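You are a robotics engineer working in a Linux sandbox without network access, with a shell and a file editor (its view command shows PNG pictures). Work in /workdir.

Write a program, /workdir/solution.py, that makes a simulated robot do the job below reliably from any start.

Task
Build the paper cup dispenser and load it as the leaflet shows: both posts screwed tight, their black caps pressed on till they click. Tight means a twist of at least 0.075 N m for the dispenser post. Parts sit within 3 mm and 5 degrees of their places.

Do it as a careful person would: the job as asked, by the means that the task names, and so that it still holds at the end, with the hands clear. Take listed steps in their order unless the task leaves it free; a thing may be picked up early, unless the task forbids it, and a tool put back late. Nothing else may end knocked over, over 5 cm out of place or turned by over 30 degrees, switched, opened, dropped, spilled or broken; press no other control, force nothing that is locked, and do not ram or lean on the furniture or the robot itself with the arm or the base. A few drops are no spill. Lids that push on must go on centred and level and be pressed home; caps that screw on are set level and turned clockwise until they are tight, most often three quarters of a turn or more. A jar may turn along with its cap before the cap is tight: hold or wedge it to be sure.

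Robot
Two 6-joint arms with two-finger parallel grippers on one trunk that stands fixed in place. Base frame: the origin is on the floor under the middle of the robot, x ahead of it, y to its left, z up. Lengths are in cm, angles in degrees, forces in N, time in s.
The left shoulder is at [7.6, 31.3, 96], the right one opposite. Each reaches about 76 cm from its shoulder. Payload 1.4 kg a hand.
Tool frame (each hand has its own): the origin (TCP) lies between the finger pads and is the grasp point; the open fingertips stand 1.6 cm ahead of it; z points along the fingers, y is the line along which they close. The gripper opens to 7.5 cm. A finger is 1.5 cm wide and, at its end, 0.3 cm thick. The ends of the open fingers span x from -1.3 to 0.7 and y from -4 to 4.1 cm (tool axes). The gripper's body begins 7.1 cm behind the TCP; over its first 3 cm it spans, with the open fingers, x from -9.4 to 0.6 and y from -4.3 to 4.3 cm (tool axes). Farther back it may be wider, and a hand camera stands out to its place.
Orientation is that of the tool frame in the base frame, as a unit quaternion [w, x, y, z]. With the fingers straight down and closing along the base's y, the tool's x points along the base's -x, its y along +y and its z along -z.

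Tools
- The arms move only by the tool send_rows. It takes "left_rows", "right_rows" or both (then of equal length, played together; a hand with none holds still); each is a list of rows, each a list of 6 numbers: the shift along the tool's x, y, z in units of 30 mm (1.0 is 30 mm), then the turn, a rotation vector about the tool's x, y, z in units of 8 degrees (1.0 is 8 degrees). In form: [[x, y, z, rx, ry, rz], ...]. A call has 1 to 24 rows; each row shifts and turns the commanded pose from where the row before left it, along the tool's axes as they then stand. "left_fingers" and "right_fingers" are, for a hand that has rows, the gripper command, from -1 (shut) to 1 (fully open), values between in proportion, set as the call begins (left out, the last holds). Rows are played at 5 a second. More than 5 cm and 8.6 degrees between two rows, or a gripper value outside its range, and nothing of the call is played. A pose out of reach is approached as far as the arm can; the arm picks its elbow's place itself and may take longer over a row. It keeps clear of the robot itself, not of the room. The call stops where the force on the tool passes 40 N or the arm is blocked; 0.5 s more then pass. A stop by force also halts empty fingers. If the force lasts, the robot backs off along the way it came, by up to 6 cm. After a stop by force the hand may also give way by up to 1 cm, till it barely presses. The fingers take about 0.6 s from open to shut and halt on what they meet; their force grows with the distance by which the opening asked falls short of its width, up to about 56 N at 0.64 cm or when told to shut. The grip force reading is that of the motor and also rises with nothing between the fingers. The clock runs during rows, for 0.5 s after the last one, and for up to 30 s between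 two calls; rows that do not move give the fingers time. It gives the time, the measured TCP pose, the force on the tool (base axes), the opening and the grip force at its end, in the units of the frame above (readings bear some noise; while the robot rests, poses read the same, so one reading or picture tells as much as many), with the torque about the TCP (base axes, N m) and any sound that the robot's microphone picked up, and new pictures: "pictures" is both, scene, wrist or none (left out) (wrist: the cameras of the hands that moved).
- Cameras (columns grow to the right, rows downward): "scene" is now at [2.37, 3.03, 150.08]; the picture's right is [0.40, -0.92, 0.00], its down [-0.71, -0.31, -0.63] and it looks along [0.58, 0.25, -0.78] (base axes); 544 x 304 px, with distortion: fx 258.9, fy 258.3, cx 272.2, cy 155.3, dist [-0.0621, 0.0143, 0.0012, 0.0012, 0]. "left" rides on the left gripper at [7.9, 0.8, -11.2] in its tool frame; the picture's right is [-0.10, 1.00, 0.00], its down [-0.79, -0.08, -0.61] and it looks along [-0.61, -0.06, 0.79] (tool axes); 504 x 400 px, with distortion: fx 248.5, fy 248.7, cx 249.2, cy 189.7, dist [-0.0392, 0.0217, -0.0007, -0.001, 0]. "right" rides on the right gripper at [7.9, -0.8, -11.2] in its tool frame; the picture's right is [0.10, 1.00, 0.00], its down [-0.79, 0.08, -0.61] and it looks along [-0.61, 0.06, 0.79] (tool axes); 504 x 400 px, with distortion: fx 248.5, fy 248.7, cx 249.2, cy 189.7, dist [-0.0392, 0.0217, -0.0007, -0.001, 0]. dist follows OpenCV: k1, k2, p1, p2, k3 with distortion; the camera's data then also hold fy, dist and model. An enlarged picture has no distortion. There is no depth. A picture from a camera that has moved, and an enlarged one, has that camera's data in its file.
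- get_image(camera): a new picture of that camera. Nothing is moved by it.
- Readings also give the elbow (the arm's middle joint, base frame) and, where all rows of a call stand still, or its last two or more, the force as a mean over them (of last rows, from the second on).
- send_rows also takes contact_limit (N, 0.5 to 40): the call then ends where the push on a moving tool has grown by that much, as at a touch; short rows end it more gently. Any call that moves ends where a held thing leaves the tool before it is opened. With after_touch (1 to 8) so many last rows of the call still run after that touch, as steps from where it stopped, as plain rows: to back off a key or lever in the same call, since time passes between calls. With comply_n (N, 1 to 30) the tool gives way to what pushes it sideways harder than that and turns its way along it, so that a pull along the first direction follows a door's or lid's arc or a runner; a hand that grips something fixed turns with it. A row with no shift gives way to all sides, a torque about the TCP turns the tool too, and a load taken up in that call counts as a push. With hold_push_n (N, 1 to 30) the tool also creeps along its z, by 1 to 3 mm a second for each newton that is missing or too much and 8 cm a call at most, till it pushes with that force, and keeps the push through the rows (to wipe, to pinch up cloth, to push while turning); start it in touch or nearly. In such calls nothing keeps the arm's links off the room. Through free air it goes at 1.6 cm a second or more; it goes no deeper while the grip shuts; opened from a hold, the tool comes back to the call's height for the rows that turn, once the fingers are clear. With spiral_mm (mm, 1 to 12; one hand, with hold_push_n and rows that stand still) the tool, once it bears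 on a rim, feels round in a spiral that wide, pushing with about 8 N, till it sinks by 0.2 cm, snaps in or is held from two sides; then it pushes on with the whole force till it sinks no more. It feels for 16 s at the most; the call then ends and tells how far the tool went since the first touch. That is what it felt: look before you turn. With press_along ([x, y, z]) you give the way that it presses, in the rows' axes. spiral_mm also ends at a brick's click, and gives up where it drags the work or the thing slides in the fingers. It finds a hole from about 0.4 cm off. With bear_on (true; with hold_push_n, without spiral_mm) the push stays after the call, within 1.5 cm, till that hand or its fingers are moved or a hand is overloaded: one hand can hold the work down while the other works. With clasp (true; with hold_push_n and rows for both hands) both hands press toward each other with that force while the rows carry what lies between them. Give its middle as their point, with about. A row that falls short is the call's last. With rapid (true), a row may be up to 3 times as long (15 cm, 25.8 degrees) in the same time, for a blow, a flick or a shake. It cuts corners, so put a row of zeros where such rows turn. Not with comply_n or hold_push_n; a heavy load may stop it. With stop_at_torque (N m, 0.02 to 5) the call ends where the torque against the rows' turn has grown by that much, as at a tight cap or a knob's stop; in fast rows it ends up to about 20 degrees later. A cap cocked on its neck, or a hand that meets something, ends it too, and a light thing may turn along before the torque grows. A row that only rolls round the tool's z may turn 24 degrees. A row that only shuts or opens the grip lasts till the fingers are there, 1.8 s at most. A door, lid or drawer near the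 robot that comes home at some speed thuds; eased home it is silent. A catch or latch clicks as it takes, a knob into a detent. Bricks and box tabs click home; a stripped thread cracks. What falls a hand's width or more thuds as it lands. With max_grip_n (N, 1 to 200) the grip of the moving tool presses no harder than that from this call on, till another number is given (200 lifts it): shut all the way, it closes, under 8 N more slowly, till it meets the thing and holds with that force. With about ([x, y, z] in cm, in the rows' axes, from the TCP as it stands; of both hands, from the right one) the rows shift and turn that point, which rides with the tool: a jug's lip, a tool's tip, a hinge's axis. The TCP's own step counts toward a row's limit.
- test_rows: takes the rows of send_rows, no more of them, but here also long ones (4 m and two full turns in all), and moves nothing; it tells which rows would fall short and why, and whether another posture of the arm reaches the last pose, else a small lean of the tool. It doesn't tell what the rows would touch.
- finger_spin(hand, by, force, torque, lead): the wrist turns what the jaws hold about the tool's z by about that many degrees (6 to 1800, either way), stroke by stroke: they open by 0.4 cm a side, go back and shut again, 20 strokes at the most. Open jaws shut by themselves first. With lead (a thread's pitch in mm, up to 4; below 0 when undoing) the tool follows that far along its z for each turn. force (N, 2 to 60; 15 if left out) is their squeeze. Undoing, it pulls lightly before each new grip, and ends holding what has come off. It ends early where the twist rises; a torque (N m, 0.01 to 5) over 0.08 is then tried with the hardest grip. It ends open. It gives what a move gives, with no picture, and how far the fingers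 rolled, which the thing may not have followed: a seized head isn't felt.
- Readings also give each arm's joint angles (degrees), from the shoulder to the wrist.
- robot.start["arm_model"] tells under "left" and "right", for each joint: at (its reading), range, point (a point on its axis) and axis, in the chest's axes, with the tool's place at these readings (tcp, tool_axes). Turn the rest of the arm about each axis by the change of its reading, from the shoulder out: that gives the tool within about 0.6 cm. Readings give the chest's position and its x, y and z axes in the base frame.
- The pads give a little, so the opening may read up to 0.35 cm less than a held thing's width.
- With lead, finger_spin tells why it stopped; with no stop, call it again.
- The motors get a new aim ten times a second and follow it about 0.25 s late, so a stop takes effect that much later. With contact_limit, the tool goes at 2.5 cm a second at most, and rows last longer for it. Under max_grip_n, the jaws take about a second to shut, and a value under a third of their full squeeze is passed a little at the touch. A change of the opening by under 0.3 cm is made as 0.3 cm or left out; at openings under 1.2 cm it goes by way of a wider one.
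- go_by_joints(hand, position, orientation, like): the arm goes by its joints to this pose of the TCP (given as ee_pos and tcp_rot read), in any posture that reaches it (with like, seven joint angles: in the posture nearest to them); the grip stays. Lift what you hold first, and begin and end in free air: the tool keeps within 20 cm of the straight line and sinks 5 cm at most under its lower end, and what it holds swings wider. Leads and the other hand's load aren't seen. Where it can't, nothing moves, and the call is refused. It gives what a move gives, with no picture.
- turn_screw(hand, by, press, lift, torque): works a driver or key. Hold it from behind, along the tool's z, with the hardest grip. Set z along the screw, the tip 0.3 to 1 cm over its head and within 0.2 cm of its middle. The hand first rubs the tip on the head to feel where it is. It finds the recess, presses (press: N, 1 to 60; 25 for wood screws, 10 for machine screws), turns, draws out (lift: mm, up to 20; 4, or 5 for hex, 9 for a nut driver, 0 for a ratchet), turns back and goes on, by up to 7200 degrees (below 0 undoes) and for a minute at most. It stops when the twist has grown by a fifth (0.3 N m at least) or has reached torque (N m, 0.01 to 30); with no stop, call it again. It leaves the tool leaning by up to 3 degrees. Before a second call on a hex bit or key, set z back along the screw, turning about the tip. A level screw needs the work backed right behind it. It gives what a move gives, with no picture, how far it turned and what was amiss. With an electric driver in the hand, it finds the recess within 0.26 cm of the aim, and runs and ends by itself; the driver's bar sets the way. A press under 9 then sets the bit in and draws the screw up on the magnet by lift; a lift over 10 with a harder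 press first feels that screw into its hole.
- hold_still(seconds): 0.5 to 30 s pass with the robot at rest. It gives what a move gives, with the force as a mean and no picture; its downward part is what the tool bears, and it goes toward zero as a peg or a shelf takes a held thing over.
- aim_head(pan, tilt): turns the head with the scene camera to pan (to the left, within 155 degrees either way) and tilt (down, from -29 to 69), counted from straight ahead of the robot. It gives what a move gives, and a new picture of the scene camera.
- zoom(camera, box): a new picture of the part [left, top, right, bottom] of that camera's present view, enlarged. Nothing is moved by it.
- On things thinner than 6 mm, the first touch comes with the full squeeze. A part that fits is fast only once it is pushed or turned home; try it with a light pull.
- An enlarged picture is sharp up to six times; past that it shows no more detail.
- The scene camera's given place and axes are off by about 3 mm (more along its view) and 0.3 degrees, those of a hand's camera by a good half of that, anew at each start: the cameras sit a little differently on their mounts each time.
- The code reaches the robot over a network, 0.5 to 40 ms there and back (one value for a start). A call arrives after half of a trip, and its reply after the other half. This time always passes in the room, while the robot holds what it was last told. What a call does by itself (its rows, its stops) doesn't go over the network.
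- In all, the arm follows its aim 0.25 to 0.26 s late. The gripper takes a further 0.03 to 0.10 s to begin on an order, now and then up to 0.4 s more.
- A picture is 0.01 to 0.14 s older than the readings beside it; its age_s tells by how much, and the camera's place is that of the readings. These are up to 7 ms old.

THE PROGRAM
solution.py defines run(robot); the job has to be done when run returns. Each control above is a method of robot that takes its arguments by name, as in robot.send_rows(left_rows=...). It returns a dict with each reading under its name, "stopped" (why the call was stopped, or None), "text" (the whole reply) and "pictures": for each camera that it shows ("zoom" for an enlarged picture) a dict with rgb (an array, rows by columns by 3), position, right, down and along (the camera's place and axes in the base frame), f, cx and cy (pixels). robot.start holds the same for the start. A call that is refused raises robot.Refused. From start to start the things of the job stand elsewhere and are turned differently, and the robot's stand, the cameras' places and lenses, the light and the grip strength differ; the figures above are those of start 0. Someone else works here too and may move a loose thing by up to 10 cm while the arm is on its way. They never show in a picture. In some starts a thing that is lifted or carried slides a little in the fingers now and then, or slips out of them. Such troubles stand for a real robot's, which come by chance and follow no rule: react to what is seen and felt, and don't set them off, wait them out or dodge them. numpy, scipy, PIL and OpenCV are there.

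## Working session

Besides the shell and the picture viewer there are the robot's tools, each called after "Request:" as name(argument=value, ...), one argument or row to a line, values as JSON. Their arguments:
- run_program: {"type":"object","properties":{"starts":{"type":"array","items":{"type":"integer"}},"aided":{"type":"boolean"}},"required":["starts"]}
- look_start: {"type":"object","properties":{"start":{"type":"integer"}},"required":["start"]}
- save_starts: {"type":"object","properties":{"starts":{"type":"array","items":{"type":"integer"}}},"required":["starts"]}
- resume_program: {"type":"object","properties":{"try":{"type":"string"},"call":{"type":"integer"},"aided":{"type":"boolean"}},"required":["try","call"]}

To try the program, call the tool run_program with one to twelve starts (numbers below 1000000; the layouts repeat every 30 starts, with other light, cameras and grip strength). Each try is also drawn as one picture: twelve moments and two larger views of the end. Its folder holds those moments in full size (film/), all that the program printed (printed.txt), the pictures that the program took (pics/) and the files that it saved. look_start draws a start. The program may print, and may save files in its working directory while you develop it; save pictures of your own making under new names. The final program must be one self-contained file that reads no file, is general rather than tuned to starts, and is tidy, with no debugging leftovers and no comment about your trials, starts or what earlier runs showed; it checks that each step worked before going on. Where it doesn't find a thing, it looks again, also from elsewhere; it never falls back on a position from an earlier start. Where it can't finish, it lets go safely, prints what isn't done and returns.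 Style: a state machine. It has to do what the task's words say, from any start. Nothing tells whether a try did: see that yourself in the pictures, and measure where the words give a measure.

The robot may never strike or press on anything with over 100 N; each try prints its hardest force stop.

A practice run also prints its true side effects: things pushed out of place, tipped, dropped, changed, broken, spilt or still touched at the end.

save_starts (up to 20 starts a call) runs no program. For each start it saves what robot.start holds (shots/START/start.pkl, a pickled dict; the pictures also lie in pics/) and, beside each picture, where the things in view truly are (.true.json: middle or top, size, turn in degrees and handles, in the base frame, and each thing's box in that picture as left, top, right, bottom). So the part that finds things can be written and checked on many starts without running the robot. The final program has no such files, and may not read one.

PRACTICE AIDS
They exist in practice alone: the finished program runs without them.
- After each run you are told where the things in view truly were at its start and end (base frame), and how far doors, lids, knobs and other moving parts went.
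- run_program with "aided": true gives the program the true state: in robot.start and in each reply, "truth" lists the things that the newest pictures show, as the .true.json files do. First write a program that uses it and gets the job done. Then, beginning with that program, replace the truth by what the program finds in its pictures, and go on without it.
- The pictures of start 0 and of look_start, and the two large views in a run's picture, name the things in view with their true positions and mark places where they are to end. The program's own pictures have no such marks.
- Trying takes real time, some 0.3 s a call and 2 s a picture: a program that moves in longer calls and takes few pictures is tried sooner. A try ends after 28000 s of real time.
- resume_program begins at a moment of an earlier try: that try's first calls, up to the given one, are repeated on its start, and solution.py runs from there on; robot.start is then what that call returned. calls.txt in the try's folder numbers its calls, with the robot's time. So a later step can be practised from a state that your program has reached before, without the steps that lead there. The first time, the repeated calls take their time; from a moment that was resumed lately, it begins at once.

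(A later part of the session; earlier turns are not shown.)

```bash
cd /workdir; cat src/50_planner.py
```

```text
# ---------------------------------------------------------------- planning

Transfer = collections.namedtuple('Transfer', 'cost part arm grasp pick place direct', defaults=(True,))
APPROACH = 4.5  # the straight way of the fingers to a part and from it
DETOUR = 1.5  # the cost of setting a part down on the way
TRUNK = [Body('trunk', pose(), [box((0, 17), (-20, 20), (0, 97))])]  # with the margin that the robot keeps from it
TRUNK += [Body('shoulder', pose(base), [Lathe([(0, -20), (11, -20), (11, 2), (0, 2)])]) for base in ARM_BASE.values()]


def backed(tool, distance=APPROACH):
    return tool @ pose((0, 0, -distance))


def upright_path(tool, heights):
    """Poses straight above some tool poses, stacked along a new first axis."""
    out = np.repeat(tool[None], len(heights), 0)
    out[..., 2, 3] += np.reshape(heights, (-1,) + (1,) * (tool.ndim - 2))
    return out


def posture_cost(q):
    """Grows toward the joints' limits and a stretched elbow, and a little with a twisted wrist."""
    limits = (np.maximum(14 - joint_room(q), 0) / 9) ** 2 + (np.maximum(50 - q[..., 2], 0) / 18) ** 2
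    return limits + (q[..., 4] / 70) ** 2 + (q[..., 5] / 130) ** 2


def crowding_cost(room):
    return np.where(room < 0.1, np.inf, 1.5 * np.maximum(1 - room / 0.8, 0) ** 2)


class Planner:
    """Finds grasps and ways that keep the arms clear of everything known."""

    def __init__(self, arms, bench):
        self.arms, self.bench, self.imagined = arms, bench, []
        self.random, self.unrest = np.random.default_rng(0), 0.0
        self.regrets = []  # the arms and postures of picks that have failed

    def whim(self, count=None):
        """Random costs, which grow with the unrest, so that a plan that has failed isn't made over and over."""
        return self.unrest * self.random.uniform(0, 1, count)

    @contextlib.contextmanager
    def imagining(self, bodies):
        """Plans as if some more bodies were there."""
        self.imagined = bodies
        try:
            yield
        finally:
            self.imagined = []

    def room(self, arm, q, opening, load=None, skip=()):
        """The least distance from the arm, and from the points of its load, to anything else, at each of some postures."""
        if len(q) > 400:
            return np.concatenate([self.room(arm, q[k:k + 400], opening, load, skip) for k in range(0, len(q), 400)])
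        balls = arm.balls(q, opening, load).reshape(-1, 4)
        points, radii = np.ascontiguousarray(balls[:, :3].T), balls[:, 3]
        least = np.minimum(points[2] - TABLE - radii, 3.0)
        bodies = [t for t in self.bench.things if t not in skip and t.parent is not arm.hand]
        for body in bodies + TRUNK + self.imagined + [other.space for other in self.arms.values() if other is not arm]:
            corners = body.corners()
            near = np.flatnonzero(points[2] - radii < corners[:, 2].max() + 3)
            for axis in (1, 0):
                span = corners[:, axis]
                near = near[np.abs(points[axis, near] - span.mean()) - radii[near] < np.ptp(span) / 2 + 3]
            if len(near):
                least[near] = np.minimum(least[near], body.distance(balls[near, :3]) - radii[near])
        return least.reshape(len(q), -1).min(1)

    def path_cost(self, arm, paths, opening, skip=()):
        """The cost of each of some short paths, given as tool poses stacked by step and then by path."""
        q = joints_for(arm.side, paths)
        cost = np.where(joint_room(q).min(0) > 4, posture_cost(q).max(0), np.inf)
        room = np.full(len(cost), 3.0)
        for step in q:
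            alive = np.flatnonzero(np.isfinite(cost) & (room >= 0.1))
            if len(alive):
                room[alive] = np.minimum(room[alive], self.room(arm, step[alive], opening, skip=skip))
        return cost + crowding_cost(room)

    def pick_costs(self, arm, tools, opening):
        """The cost of reaching in to each tool pose and of lifting the part from there."""
        cost = self.path_cost(arm, np.stack([backed(tools, back) for back in (0, 2, APPROACH)]), opening)
        lifted = joints_for(arm.side, upright_path(tools, [3])[0])
        for _, q in filter(lambda regret: regret[0] is arm, self.regrets):
            cost += 1.5 * (norm((lifted - q) * LEVER, axis=1) < 12)
        return np.where(joint_room(lifted) > 4, cost, np.inf)

    def place_costs(self, arm, part, tools, grasp, drop):
        """The cost of lowering the part by drop to each tool pose, of letting go and of drawing back."""
        down = upright_path(tools, np.linspace(0, drop, 2 + int(drop / 3)))
        cost = self.path_cost(arm, down, grasp.width, [part])
        alive = np.isfinite(cost)
        if alive.any():
            away = np.stack([backed(tools[alive], back) for back in (0, 2, APPROACH)])
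            cost[alive] = np.maximum(cost[alive], self.path_cost(arm, away, release_opening(grasp), [part]))
        return cost

    def can_pick(self, part):
        starts = np.array([part.pose @ side @ turned for side in part.kind.sides for turned in part.kind.turns])
        return any(self.pick_costs(arm, starts @ grasp.tool, grasp.opening).min() < 3
                   for grasp in sorted(part.kind.grasps, key=lambda grasp: grasp.cost) for arm in self.arms.values())

    def transfer(self, part, target, drop):
        """The best way to take a part and lower it by drop to a pose, or None."""
        kind, options, best = part.kind, [], None
        starts = np.array([part.pose @ side @ turned for side in kind.sides for turned in kind.turns])
        ends = target @ np.array(kind.turns)
        for arm, grasp in itertools.product(self.arms.values(), kind.grasps):
            floors = [reach_costs(arm, places @ grasp.tool, rise) for places, rise in ((starts, 3), (ends, drop))]
            grasp = grasp._replace(cost=grasp.cost + self.whim())
            options.append((grasp.cost + floors[0].min() + floors[1].min(), arm, grasp, floors))
        for floor, arm, grasp, (to_pick, to_place) in sorted(options, key=lambda option: option[0]):
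            if floor >= (best.cost if best else np.inf):
                break
            picks, places = starts[np.isfinite(to_pick)], ends[np.isfinite(to_place)]
            pick_costs = self.pick_costs(arm, picks @ grasp.tool, grasp.opening)
            if floor - to_pick.min() + pick_costs.min() >= (best.cost if best else np.inf):
                continue
            place_costs = self.place_costs(arm, part, places @ grasp.tool, grasp, drop)
            cost = grasp.cost + pick_costs.min() + place_costs.min()
            if cost < (best.cost if best else np.inf):
                best = Transfer(cost, part, arm, grasp, inverse(part.pose) @ picks[pick_costs.argmin()], places[place_costs.argmin()])
        return best

    def delivery(self, arm, width, target, drop):
        """The best way to lower the part that an arm holds by drop to a pose, or None."""
        part = arm.held
        grasp = Grasp(inverse(part.local), width, None, 0)
        places = target @ np.array(part.kind.turns)
        costs = self.place_costs(arm, part, places @ grasp.tool, grasp, drop) + self.whim(len(places))
        return Transfer(costs.min(), part, arm, grasp, None, places[costs.argmin()]) if np.isfinite(costs.min()) else None

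    def stopovers(self, part, tilt):
        """Poses at which a part can rest at some tilt, clear of all else, the handiest first."""
        kind, bench, rest = part.kind, self.bench, part.kind.rest(tilt)
        spots = area_grid((vec(bench.front + 5, -36), vec(62, 37)), 3)
        spots[:, 2] = floor_under(spots, bench.things)
        others = [thing for thing in bench.besides(part) if thing.kind is not BOARD and thing.parent in (None, bench.foot)]
        places = [pose(spot, turn_z(yaw)) @ rest for spot in spots for yaw in kind.yaws(rest, 0.7 * kind.size)]
        for place in sorted(places, key=lambda place: norm((place[:2, 3] - (40, 0)) * (1, 0.5)) + self.random.uniform(0, 20)):
            skin = apply(place, kind.skin)
            rim = np.vstack([skin + 1.2 * heading(angle) for angle in range(0, 360, 90)])
            level = np.ptp(floor_under(rim, bench.things)) == 0 and rim[:, 0].min() > bench.front + 1
            if level and all(thing.distance(skin).min() > 3 for thing in others) and norm(place[:2, 3] - part.position[:2]) > 1:
                yield place

    def relay(self, part, target, drop, first_leg, built_by_then):
        """The best first leg of a way to a pose by way of the table, or None."""
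        options, start, parent = [], part.pose, part.parent
        for tilt in {0, 90} & set(part.kind.tilts):
            found = []
            for place in itertools.islice(self.stopovers(part, tilt), 20 if tilt == 0 and part.kind.round else 80):
                first = first_leg(raised(place, 0.05), 2.5)
                if first:
                    part.put(place)
                    with self.imagining(built_by_then):
                        second = self.transfer(part, target, drop)
                    part.put(start, parent)
                    if second:
                        found.append(first._replace(cost=first.cost + second.cost + DETOUR + tilt / 90, direct=False))
                if len(found) == 4:
                    break
            options += found
        return cheapest(options)

    def strokes(self, arm, post, tool, length):
        """Tool poses 4 degrees apart, clockwise round a post; the index of the given one, and those of the best stroke's ends."""
        axis = pose(apply(tool, post.local[:3, 3]))
        tools = np.array([axis @ pose(rotation=turn_z(angle)) @ inverse(axis) @ tool for angle in range(160, -161, -4)])
        q, given = np.array([arm.hand.joints(tool) for tool in tools]), len(tools) // 2
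        free = (joint_room(q) > 5) & (self.room(arm, joints_for(arm.side, tools), 2.8, skip=[post]) > 0.7)
        free[given] = True
        stretches = ndimage.label(free)[0]
        within = np.flatnonzero(stretches == stretches[given])
        count = min(len(within), length // 4 + 1)
        first = within[np.convolve(posture_cost(q[within]), np.ones(count), 'valid').argmin()]
        return tools, given, first, first + count - 1

    def lookouts(self, arm, points, across=None):
        """Tool poses, best first, from which the arm's camera sees some points, if it can across a direction."""
        middle, tools, sights = points.mean(0), [], []
        gaze = unit(vec(-0.3, 0, 1))
        for bearing, tilt, distance in itertools.product(range(-120, 121, 12), (25, 40, 55), (22, 27, 33, 40)):
            axes = tool_pose((0, 0, 0), bearing, tilt)[:3, :3]
            tools.append(pose(middle - axes @ (gaze * distance + CAMERA_MOUNT[arm.side][:3, 3]), axes))
            parallel = 0 if across is None else (unit(across * (1, 1, 0)) @ heading(bearing)) ** 2
            sights.append(2.5 * parallel + distance / 15 + (55 - tilt) / 50)
        q = joints_for(arm.side, np.array(tools))
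        costs = np.where(joint_room(q) > 6, sights + 0.4 * posture_cost(q) + self.whim(len(q)), np.inf)
        order = np.argsort(costs)[:min(np.isfinite(costs).sum(), 100)]
        order = order[self.room(arm, q[order], FULL_OPENING) > 2] if len(order) else order
        screens = [b for other in self.arms.values() if other is not arm for b in [other.body] + other.fingers]
        for k in order:
            eye = apply(tools[k], CAMERA_MOUNT[arm.side][:3, 3])
            costs[k] += 3 * np.any([body.hides(points, eye, 0) for body in screens], 0).mean()
        return [tools[k] for k in sorted(order, key=costs.__getitem__)]

    def route(self, arm, goal, opening, load=None):
        """Postures that lead from the present one to the goal, each with the room that it has, or None."""
        ends = joints_for(arm.side, np.array([arm.pose, goal]))
        end_room, end_places = self.room(arm, ends, opening, load), forward(arm.side, ends)[:, :3, 3]
        for margin in (1.8, 0.9, 0.4):
            def needed(q):
                away = cdist(forward(arm.side, q)[:, :3, 3], end_places)
                return np.minimum((end_room - 0.25 * np.abs(end_room) - 0.05 + 0.05 * margin * away).min(1), margin)

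            nodes = via_postures(arm.side, ends, self.random)
            nodes = np.vstack([ends, nodes[self.room(arm, nodes, opening, load) > needed(nodes)]])
            lengths, edges = cdist(nodes * LEVER, nodes * LEVER) + 3, {}
            for _ in range(500):
                total, before = dijkstra(lengths, indices=0, return_predecessors=True)
                if not np.isfinite(total[1]):
                    break
                chain = [1]
                while chain[0]:
                    chain.insert(0, before[chain[0]])
                for a, b in zip(chain, chain[1:]):
                    if (a, b) not in edges:
                        q = np.linspace(nodes[a], nodes[b], int(lengths[a, b] / 1.2))[1:]
                        room = self.room(arm, q, opening, load)
                        if (room < needed(q)).any():
                            lengths[a, b] = lengths[b, a] = np.inf
                            break
                        edges[a, b] = np.c_[q, room]
                else:
                    steps = np.vstack([edges[edge] for edge in zip(chain, chain[1:])])
                    return steps[:, :6], steps[:, 6]
        return None


def cheapest(plans):
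    return min(filter(None, plans), key=lambda plan: plan.cost, default=None)


def release_opening(grasp):
    return min(grasp.width + 1.2, FULL_OPENING)


def reach_costs(arm, tools, rise):
    q = joints_for(arm.side, upright_path(tools, [0, rise]))
    return np.where(joint_room(q).min(0) > 4, posture_cost(q).max(0), np.inf)


def via_postures(side, ends, random):
    """Postures to pass through: ways out from both ends, and others high up between them."""
    tools = []
    for tool in forward(side, ends):
        inward = unit((ARM_BASE[side] - tool[:3, 3]) * (1, 1, 0))
        ways = [UP, -tool[:3, 2], unit(UP + inward)] + [turn_z(angle) @ inward for angle in (-50, -25, 0, 25, 50)]
        tools += [shifted(tool, way * length) for way in ways for length in (4, 8, 14, 21)]
    for share in np.linspace(0, 1, 40):
        q = ends[0] + share * (ends[1] - ends[0])
        place = ARM_BASE[side] * (1, 1, 0) + random.uniform(26, 46) * heading(q[0] + random.normal(0, 8)) + UP * random.uniform(90, 114)
        tools.append(pose(place, forward(side, q)[:3, :3]))
    q = joints_for(side, np.array(tools))
    return q[joint_room(q) > 4]
```

```bash
cd /workdir; sed -n 1,270p src/70_job.py
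```

```text
# ---------------------------------------------------------------- the job

Step = collections.namedtuple('Step', 'kind side text')
STEPS = [Step(POST, 1, 'left post screwed tight'), Step(POST, -1, 'right post screwed tight'),
         Step(BLUE_PLATE, 0, 'blue plate put on'), Step(COLLAR, 0, 'collar put in'), Step(TUBE, 0, 'tube put in'),
         Step(WHITE_PLATE, 0, 'white plate put on'), Step(CAP, 1, 'left cap pressed on'), Step(CAP, -1, 'right cap pressed on'),
         Step(CUPS, 0, 'cups loaded'), Step(LID, 0, 'lid pressed home')]
TIGHT = 0.11  # N m
STROKE = 120
THREAD = 1440  # degrees from the start of a post's thread to its end
HOVER = 1.8  # height over the first rim at which a part is brought in
AWKWARD = 4.0  # the cost of a plan from which on one by way of the table is sought
TRIES = 4  # to get a part past a rim, before it is brought in anew
PATIENCE = 8  # setbacks in one step

# Poses of the left hand, as place, bearing and tilt; the right one mirrors them.
LOOKOUTS = [((28, 45, 101), -33, 36), ((26, 36, 103), -10, 8), ((36, 50, 103), -65, 25), ((36, 30, 106), 5, 30)]
CALIBRATION = [((32, 30, 96), 0, 10), ((34, 20, 92), -60, 20), ((40, 32, 95), 10, 30)]


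def mirrored(arm, place, bearing, tilt):
    sign = np.sign(ARM_BASE[arm.side][1])
    return tool_pose(np.multiply(place, (1, sign, 1)), bearing * sign, tilt)


class Job:
    """The state machine. Each state is a method that returns the next one."""

    def __init__(self, robot):
        self.link = Link(robot)
        self.bench = Bench(self.link)
        self.arms, self.belief, self.foot = self.link.arms, self.link.belief, self.bench.foot
        self.planner = Planner(self.arms, self.bench)
        self.fitted = []
        self.step, self.part, self.plan, self.rim, self.cameras = STEPS[0], None, None, None, None
        self.on_foot = False
        self.setbacks = self.misses = self.turned = self.yaw = 0

    # ------------------------------------------------------------ helpers

    @property
    def due(self):
        return STEPS[len(self.fitted)]

    @property
    def fitting(self):
        return self.step.kind.fitting

    @property
    def arm(self):
        return self.plan.arm

    @property
    def helper(self):
        return next(arm for arm in self.arms.values() if arm is not self.arm)

    def look(self, *views, expected=()):
        """Takes pictures, each given as a camera and the points to enlarge, and corrects all poses by them."""
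        return self.bench.correct(self.bench.pictures(*views), expected)

    def travel(self, arm, goal):
        route = self.planner.route(arm, goal, arm.opening, arm.load)
        if route is None:
            raise Setback('no free way for the %s arm' % arm.side)
        ensure(arm.follow(*route))
        if arm.fell_short:
            raise Setback('the %s arm did not get there' % arm.side)

    def watch(self, arm, points, across=None):
        """Takes an arm to where its camera sees some points, and tells whether it could."""
        for lookout in self.planner.lookouts(arm, points, across)[:2]:
            route = self.planner.route(arm, lookout, arm.opening)
            if route:
                ensure(arm.follow(*route))
                return True
        return False

    def park(self, arm, lookout=LOOKOUTS[0]):
        goal = mirrored(arm, *lookout)
        if gap(arm.pose, goal)[0] > 3:
            self.travel(arm, goal)
        if arm.held is None and arm.opening < FULL_OPENING - 0.3:
            arm.open(FULL_OPENING)

    def seat(self, height):
        """The pose in the foot's frame of the present part when it is over its place, at some height."""
        return pose((self.step.side * POST_SPAN, 0, height), turn_z(self.yaw))

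    def over(self, height):
        """The pose of the hand at which the part in it is over its place, at some height."""
        return self.foot.pose @ self.seat(height) @ inverse(self.part.local)

    def offset(self):
        """Where the part is: sideways from its place, and up from the foot."""
        return apply(inverse(self.foot.pose), self.part.position) - self.seat(0)[:3, 3]

    def depth(self):
        """The least height down to which the hand can go with the part."""
        heights = np.arange(self.fitting.released, self.fitting.seat - 0.3, -0.2)
        q = joints_for(self.arm.side, np.array([self.over(height) for height in heights]))
        free = (joint_room(q) > 3) & (self.planner.room(self.arm, q, release_opening(self.plan.grasp), skip=[self.part]) > 0.3)
        return heights[max(np.argmin(np.r_[free, False]) - 1, 0)]

    def holds(self):
        return -0.6 < self.arm.opening - self.plan.grasp.width < 0.4 and self.arm.opening > 0.08

    def check_hold(self):
        if not self.holds():
            raise Setback('the %s is not in the fingers' % self.part.name)

    def check_slide(self, *cameras):
        before = self.part.local
        self.bench.find_in_hand(self.arm, *cameras)
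        if (np.array(gap(before, self.part.local)) > (1.2, 8)).any():
            raise Setback('the %s has slid in the fingers' % self.part.name)

    def adopt(self, plan):
        self.plan, self.part, self.yaw = plan, plan.part, azimuth((inverse(self.foot.pose) @ plan.place)[:3, 0])

    def goal(self):
        """The pose at which the hand may let go of the present part, and how far it has to come down to it."""
        place = self.foot.pose @ pose((self.step.side * POST_SPAN, 0, self.fitting.released))
        return place, self.fitting.rims[0].height + HOVER - self.fitting.released

    def built_by_then(self):
        """Stand-ins for the parts that are yet to be fitted before the present one."""
        steps = STEPS[len(self.fitted):STEPS.index(self.step)]
        return [Body(kind.name, pose((side * POST_SPAN, 0, kind.fitting.seat)), kind.shape, self.foot) for kind, side, _ in steps]

    def spares(self):
        """The parts that would do for the present step: one that is on the foot already, else those on the table."""
        parts = [part for part in self.bench.of(self.step.kind) if part.located and part not in self.fitted]
        parts.sort(key=lambda part: -self.step.side * part.position[1])
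        return [part for part in parts if part.parent is self.foot] or parts

    def relay(self, part, first_leg):
        return self.planner.relay(part, *self.goal(), first_leg, self.built_by_then())

    # ------------------------------------------------------------ states: finding and planning

    def start(self):
        for arm in self.arms.values():
            arm.line(mirrored(arm, *LOOKOUTS[0]), step=4.5)
        self.search()
        return self.calibrate

    def search(self):
        """Looks for what is missing, from one pair of lookouts after another."""
        for lookout in LOOKOUTS:
            if self.bench.missing:
                for arm in self.arms.values():
                    self.park(arm, lookout)
                self.bench.survey()
        for arm in self.arms.values():
            self.park(arm)

    def calibrate(self):
        for arm in self.arms.values():
            for lookout in CALIBRATION:
                route = self.planner.route(arm, mirrored(arm, *lookout), arm.opening)
                if route and route[1].min() > 1.5:
                    ensure(arm.follow(*route))
                    self.look((arm.side,))
            self.park(arm)
        return self.review

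    def review(self):
        """Clears the view and makes sure that all things are where they are thought to be."""
        for arm in self.arms.values():
            self.park(arm)
        if len(self.fitted) == len(STEPS):
            return None
        self.bench.check()
        if not all(part.located for part in self.bench.parts if part.kind is not LEAFLET):
            self.bench.survey()
        self.search()
        if not self.foot.located:
            raise Setback('the foot is not to be seen')
        return self.redirect if self.part and self.arm.held else self.look_ahead

    def look_ahead(self):
        """Moves a part out from where the growing dispenser would keep the hands from it."""
        for self.step in STEPS[len(self.fitted) + 1:]:
            for part in self.spares():
                with self.planner.imagining(self.built_by_then()):
                    cut_off = norm(part.middle - self.foot.position) < 20 and not self.planner.can_pick(part)
                if cut_off and self.setbacks < 3:
                    self.bench.examine(part)
                    plan = part.located and self.relay(part, functools.partial(self.planner.transfer, part))
                    if plan:
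                        self.adopt(plan)
                        return self.pick
        return self.choose

    def choose(self):
        """Finds the part for the step that is due and a way to take it to its place, if need be by way of the table."""
        self.step = self.due
        for part in self.spares():
            if part.parent is None:
                self.bench.examine(part)
        if not self.spares():
            raise Setback('the %s is not to be seen' % self.step.kind.name)
        plans = [self.planner.transfer(part, *self.goal()) for part in self.spares()]
        plan = next((plan for plan in plans if plan and plan.cost < AWKWARD), None)
        plan = plan or cheapest(plans + [self.relay(part, functools.partial(self.planner.transfer, part)) for part in self.spares()])
        if plan is None:
            raise Setback('no way to take the %s to its place' % self.step.kind.name)
        self.adopt(plan)
        return self.pick

    def redirect(self):
        """Plans anew for the part in hand, as it now sits in the fingers."""
        first_leg = functools.partial(self.planner.delivery, self.arm, self.plan.grasp.width)
        plan = first_leg(*self.goal()) if self.step is self.due else None
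        if plan is None or self.misses >= 2 * TRIES:
            plan = self.relay(self.part, first_leg) or plan
        if plan is None:
            raise Setback('no way to put the %s down' % self.part.name)
        self.adopt(plan)
        return self.carry if plan.direct else self.set_down

    # ------------------------------------------------------------ states: taking and carrying

    def pick(self):
        arm, part, grasp = self.arm, self.part, self.plan.grasp

        def tool(back):
            return backed(part.pose @ self.plan.pick @ grasp.tool, back)

        self.planner.regrets.append((arm, joints_for(arm.side, raised(tool(0), 3))))
        arm.open(grasp.opening)
        self.travel(arm, tool(APPROACH))
        self.belief.loosen(part, (0.1, 0.1, 0.1, 0.5, 0.5, 0))
        self.look((arm.side,), (arm.side, part.corners()), expected=[part])
        ensure(arm.line(tool(1.8), step=1.5))
        self.look((arm.side, part.corners()), expected=[part])
        ensure(arm.line(tool(0), step=1))
        arm.settle(tool(0), slack=vec(0.08, 0.08, 0.12, 1.2, 1.2, 1.2), tries=5)
        if norm(arm.miss(tool(0))) > 0.7:
            raise Setback('the hand does not get to the %s' % part.name)
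        arm.grip(part.kind.grip)
        self.check_hold()
        self.on_foot = part.parent is self.foot
        part.put(part.pose @ self.plan.pick, arm.hand)
        self.bench.place(part, part.pose, arm.hand, slip_spread(part))
        arm.held = part
        if self.on_foot and part.kind in (POST, CAP, LID) and self.offset()[2] < self.fitting.caught and lean(part.pose) < 5:
            self.adopt(self.plan._replace(place=part.pose))
            return self.screw if part.kind is POST else self.press
        return self.lift

    def lift(self):
        rise = self.fitting.rims[0].height + HOVER - self.offset()[2] if self.on_foot else 3
        ensure(self.arm.line(raised(self.arm.pose, rise), step=1))
        self.check_hold()
        self.planner.regrets.pop()
        self.bench.find_in_hand(self.arm)
        self.turned = self.misses = 0
        return self.redirect if self.plan.direct else self.set_down

    def set_down(self):
        """Puts the part on the table, to take it another way."""
        arm, part, place = self.arm, self.part, self.plan.place
        self.travel(arm, raised(place, 2.5) @ inverse(part.local))
        self.check_hold()
        self.bench.find_in_hand(arm)
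        self.look((arm.side,))
        ensure(arm.line(raised(place, 1) @ inverse(part.local), step=1))
        arm.settle(raised(place, 0.6) @ inverse(part.local), part.local[:3, 3], vec(0.3, 0.3, 0.3, 1.5, 1.5, 5), tries=3)
        arm.feed(raised(place, -0.3) @ inverse(part.local), part.local[:3, 3], push=0.5)
```

```bash
cd /workdir; sed -n 271,510p src/70_job.py
```

```text
        self.let_go()
        self.bench.place(part, part.pose, None, rest_spread(part))
        arm.line(backed(arm.pose), step=1.2)
        self.setbacks += 1
        return self.review if self.setbacks <= PATIENCE else self.give_up

    def carry(self):
        arm, part, helper = self.arm, self.part, self.helper
        self.rim = self.fitting.rims[0]
        self.travel(arm, self.over(self.rim.height + HOVER))
        self.check_hold()
        self.check_slide()
        self.look((arm.side,), ('scene', self.foot.corners((0, 20))), expected=[self.foot])
        self.cameras = [arm.side, 'scene']
        self.look_close()
        lowest = self.over(self.depth())
        with self.planner.imagining([arm.space_at(tool) for tool in (blend(arm.pose, lowest, 0.5), lowest, backed(lowest))]):
            if self.watch(helper, self.zone(), part.position - arm.camera.position):
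                self.look((helper.side,))
                self.cameras = [arm.side, helper.side]
                self.check_slide(helper.side)
        return self.align

    # ------------------------------------------------------------ states: fitting

    def zone(self):
        return self.part.corners((self.rim.level - 2.5, min(self.part.kind.height, self.rim.level + 3)))

    def look_close(self):
        self.check_hold()
        return self.look(*[(camera, self.zone()) for camera in self.cameras])

    @property
    def tip(self):
        """The point of the part, in the tool's axes, that meets the present rim."""
        return apply(self.part.local, (0, 0, self.rim.level))

    @property
    def slack(self):
        """How closely the part has to be placed and turned."""
        return vec(self.rim.slack, self.rim.slack, 0.25, 0.9, 0.9, 5.4 if self.part.kind.round else 9 * self.rim.slack)

    def lower(self, height, slack=None, wiggles=(0.8, 1.3, 1.8)):
        """Lowers the part to a height, wiggling it where it is held up, and tells whether it got there."""
        for force in wiggles:
            there = self.arm.feed(self.over(height), self.tip, slack)
            if there or self.arm.fell_short:
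                return there
            self.arm.wiggle(self.tip, force, 0 if self.part.kind.round else 2 * force)
            self.check_hold()
        return self.arm.feed(self.over(height), self.tip, slack)

    def align(self):
        """Brings the part just over the present rim."""
        if self.rim is self.fitting.rims[0]:
            ensure(self.arm.line(self.over(self.rim.height + 1), step=1))
        else:
            self.lower(self.rim.height + 0.8, 2.5 * self.slack, wiggles=())
        for _ in range(3):
            self.bench.expect_slip(self.part, 0.3)
            self.look_close()
            before = self.offset()
            self.arm.settle(self.over(self.rim.height + 0.35), self.tip, self.slack, tries=6)
            if norm(self.offset() - before) < 0.11 + self.rim.slack:
                break
        return self.insert

    def insert(self):
        """Takes the part past the present rim."""
        part, rims = self.part, self.fitting.rims
        past = self.fitting.caught if self.rim is rims[-1] else self.rim.height - 0.5
        if self.lower(max(self.rim.height - 0.6, past - 0.1), self.slack):
            self.lower(past - 0.1)
        self.bench.expect_slip(part)
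        self.look_close()
        if self.offset()[2] < past + 0.1 and lean(part.pose) < 6 and norm(self.offset()[:2]) < 0.25 + 4 * self.rim.slack:
            self.misses = 0
            if self.rim is not rims[-1]:
                self.rim = rims[rims.index(self.rim) + 1]
                return self.align
            return self.screw if part.kind is POST else self.slide
        self.misses += 1
        if self.misses % TRIES == 0 or self.arm.fell_short:
            raise Setback('the %s does not go in' % part.name)
        ensure(self.arm.line(raised(self.arm.pose, self.rim.height + 1.2 - self.offset()[2]), step=1))
        self.bench.find_in_hand(self.arm)
        return self.align

    def slide(self):
        """Takes the part as far down to its seat as the hand can go."""
        depth = self.depth()
        self.lower(max(depth, self.fitting.seat + 0.4))
        self.lower(depth, wiggles=())
        return self.press if self.part.kind in (CAP, LID) else self.release

    def press(self):
        """Presses the lid home, or a cap until it clicks."""
        for force in (10, 15, 20, 24) if self.part.kind is CAP else (15,):
            if not self.clicked():
                self.arm.press(self.tip, force)
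        return self.release

    def clicked(self):
        return self.part.kind is CAP and ('snap' in self.link.sounds or 'click' in self.link.sounds)

    def screw(self):
        """Turns the post, stroke by stroke, until the full twist has ended two strokes at the thread's end, or six in a row."""
        arm, post = self.arm, self.part
        self.park(self.helper)
        tools, at, first, last = self.planner.strokes(arm, post, self.over(1.5), STROKE)
        self.mount(1.5)

        def sweep(start, end, rise, **options):
            picks = np.linspace(start, end, 2 + abs(start - end) // 2).round().astype(int)[1:]
            return arm.run([arm.hand.joints(raised(tools[k], rise)) for k in picks], **options)

        stops_in_a_row = stops_at_end = 0
        for stroke in range(60):
            if stroke:
                sweep(at, first, 0.1, opening=2.8, wait=2)
                arm.settle(tools[first], slack=vec(0.25, 0.25, 0.6, 2, 2, 2), tries=2)
                at = first
            grip = post.kind.grip * max(1, self.turned / (THREAD + 240))  # harder where the fingers slip
            reply = sweep(at, last, -0.3, free=False, opening=0, wait=4, max_grip_n=grip, stop_at_torque=TIGHT)
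            self.check_hold()
            before, at = at, int(np.argmin([gap(tool, arm.pose)[1] for tool in tools]))
            self.turned += gap(tools[before], tools[at])[1]
            stopped = 'torque' in (reply['stopped'] or '')
            stops_in_a_row = (stops_in_a_row + 1) * stopped
            stops_at_end += stopped and self.turned > THREAD + 50
            if stops_at_end == 2 or stops_in_a_row == 6:
                return self.release
            if self.turned > THREAD + 1200:
                break
        self.turned = 0
        raise Setback('the post does not get tight')

    def mount(self, height):
        """Takes the part to be at its place on the foot, at some height."""
        spread = np.diag((0.04, 0.04, 0.04, 0.3, 0.3, 0 if self.part.kind.round else 0.4))
        self.bench.place(self.part, self.foot.pose @ self.seat(height), self.foot, spread)
        self.arm.held = None

    def let_go(self):
        self.arm.open(release_opening(self.plan.grasp))
        self.arm.held = None

    def release(self):
        self.let_go()
        self.mount(self.fitting.seat)
        self.arm.line(backed(self.arm.pose), step=1.2)
        return self.inspect

    def sits_right(self):
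        part = self.part
        self.belief.loosen(self.foot, (0.05, 0.05, 0, 0, 0, 0.4))
        if not self.bench.find_on_foot(part, self.seat(self.fitting.seat), CAMERAS):
            return False
        tilt = angle_between(part.pose[:3, 2], self.foot.pose[:3, 2])
        return self.offset()[2] < self.fitting.seat + 0.4 and norm(self.offset()[:2]) < 0.35 and tilt < 4

    def inspect(self):
        """Sees whether the part sits as it should. In doubt, it looks from elsewhere."""
        part, zone = self.part, self.part.corners()
        right = self.sits_right()
        for arm in (self.arm, self.helper):
            if not right and self.watch(arm, zone):
                right = self.sits_right()
        if not right:
            raise Setback('the %s does not sit right' % part.name)
        if part.kind is CAP and not self.clicked():
            raise Setback('the cap has not clicked')
        self.mount(self.fitting.seat)
        self.fitted.append(part)
        self.part, self.link.sounds, self.planner.regrets = None, '', []
        self.setbacks = self.misses = self.turned = self.planner.unrest = 0
        return self.review

    # ------------------------------------------------------------ states: setbacks

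    def after(self, trouble):
        """The state that follows a setback."""
        print('Setback: %s.' % trouble)
        self.setbacks += 1
        self.planner.unrest += 0.4
        return self.recover if self.setbacks <= PATIENCE else self.give_up if self.setbacks <= PATIENCE + 2 else None

    def recover(self):
        """Gets the hands out of the way, with the part if it is still held."""
        if self.part:
            arm, part = self.arm, self.part
            at_place = norm(self.offset()[:2]) < 2 and self.offset()[2] < self.fitting.rims[0].height + HOVER + 1
            if arm.held and self.holds():
                if at_place:
                    self.park(self.helper)
                    arm.line(raised(arm.pose, self.fitting.rims[0].height + HOVER - self.offset()[2]), step=1)
                self.bench.find_in_hand(arm)
            else:
                dropped = arm.held is not None
                if dropped:
                    part.put(part.pose)
                    part.located, arm.held = False, None
                if arm.opening < release_opening(self.plan.grasp) - 0.3:
                    self.let_go()
                if part.parent is not None and not part.located:
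                    part.put(part.pose)
                if dropped and at_place:
                    self.park(arm)
                    if not self.bench.find_on_foot(part, self.seat(self.fitting.seat), CAMERAS):
                        part.put(part.pose)
        return self.review

    def give_up(self):
        """Puts down what is held and draws the hands back."""
        if self.part and self.arm.held and self.holds():
            places = [place for tilt in self.part.kind.tilts for place in itertools.islice(self.planner.stopovers(self.part, tilt), 100)]
            plan = next(filter(None, (self.planner.delivery(self.arm, self.plan.grasp.width, place, 2.5) for place in places)), None)
            if plan:
                self.plan = plan
                self.set_down()
        for arm in self.arms.values():
            self.park(arm)
        return None


def ensure(reply):
    if reply['stopped']:
        raise Setback('a move was ' + reply['stopped'].split(';')[0])


def run(robot):
    job = Job(robot)
    state = job.start
    while state:
        try:
            state = state()
        except (Setback, robot.Refused, ValueError, IndexError) as trouble:
            state = job.after(trouble)
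    undone = [step.text for step in STEPS[len(job.fitted):]]
    print('Not done: %s.' % ', '.join(undone) if undone else 'The dispenser is built and loaded.')
```

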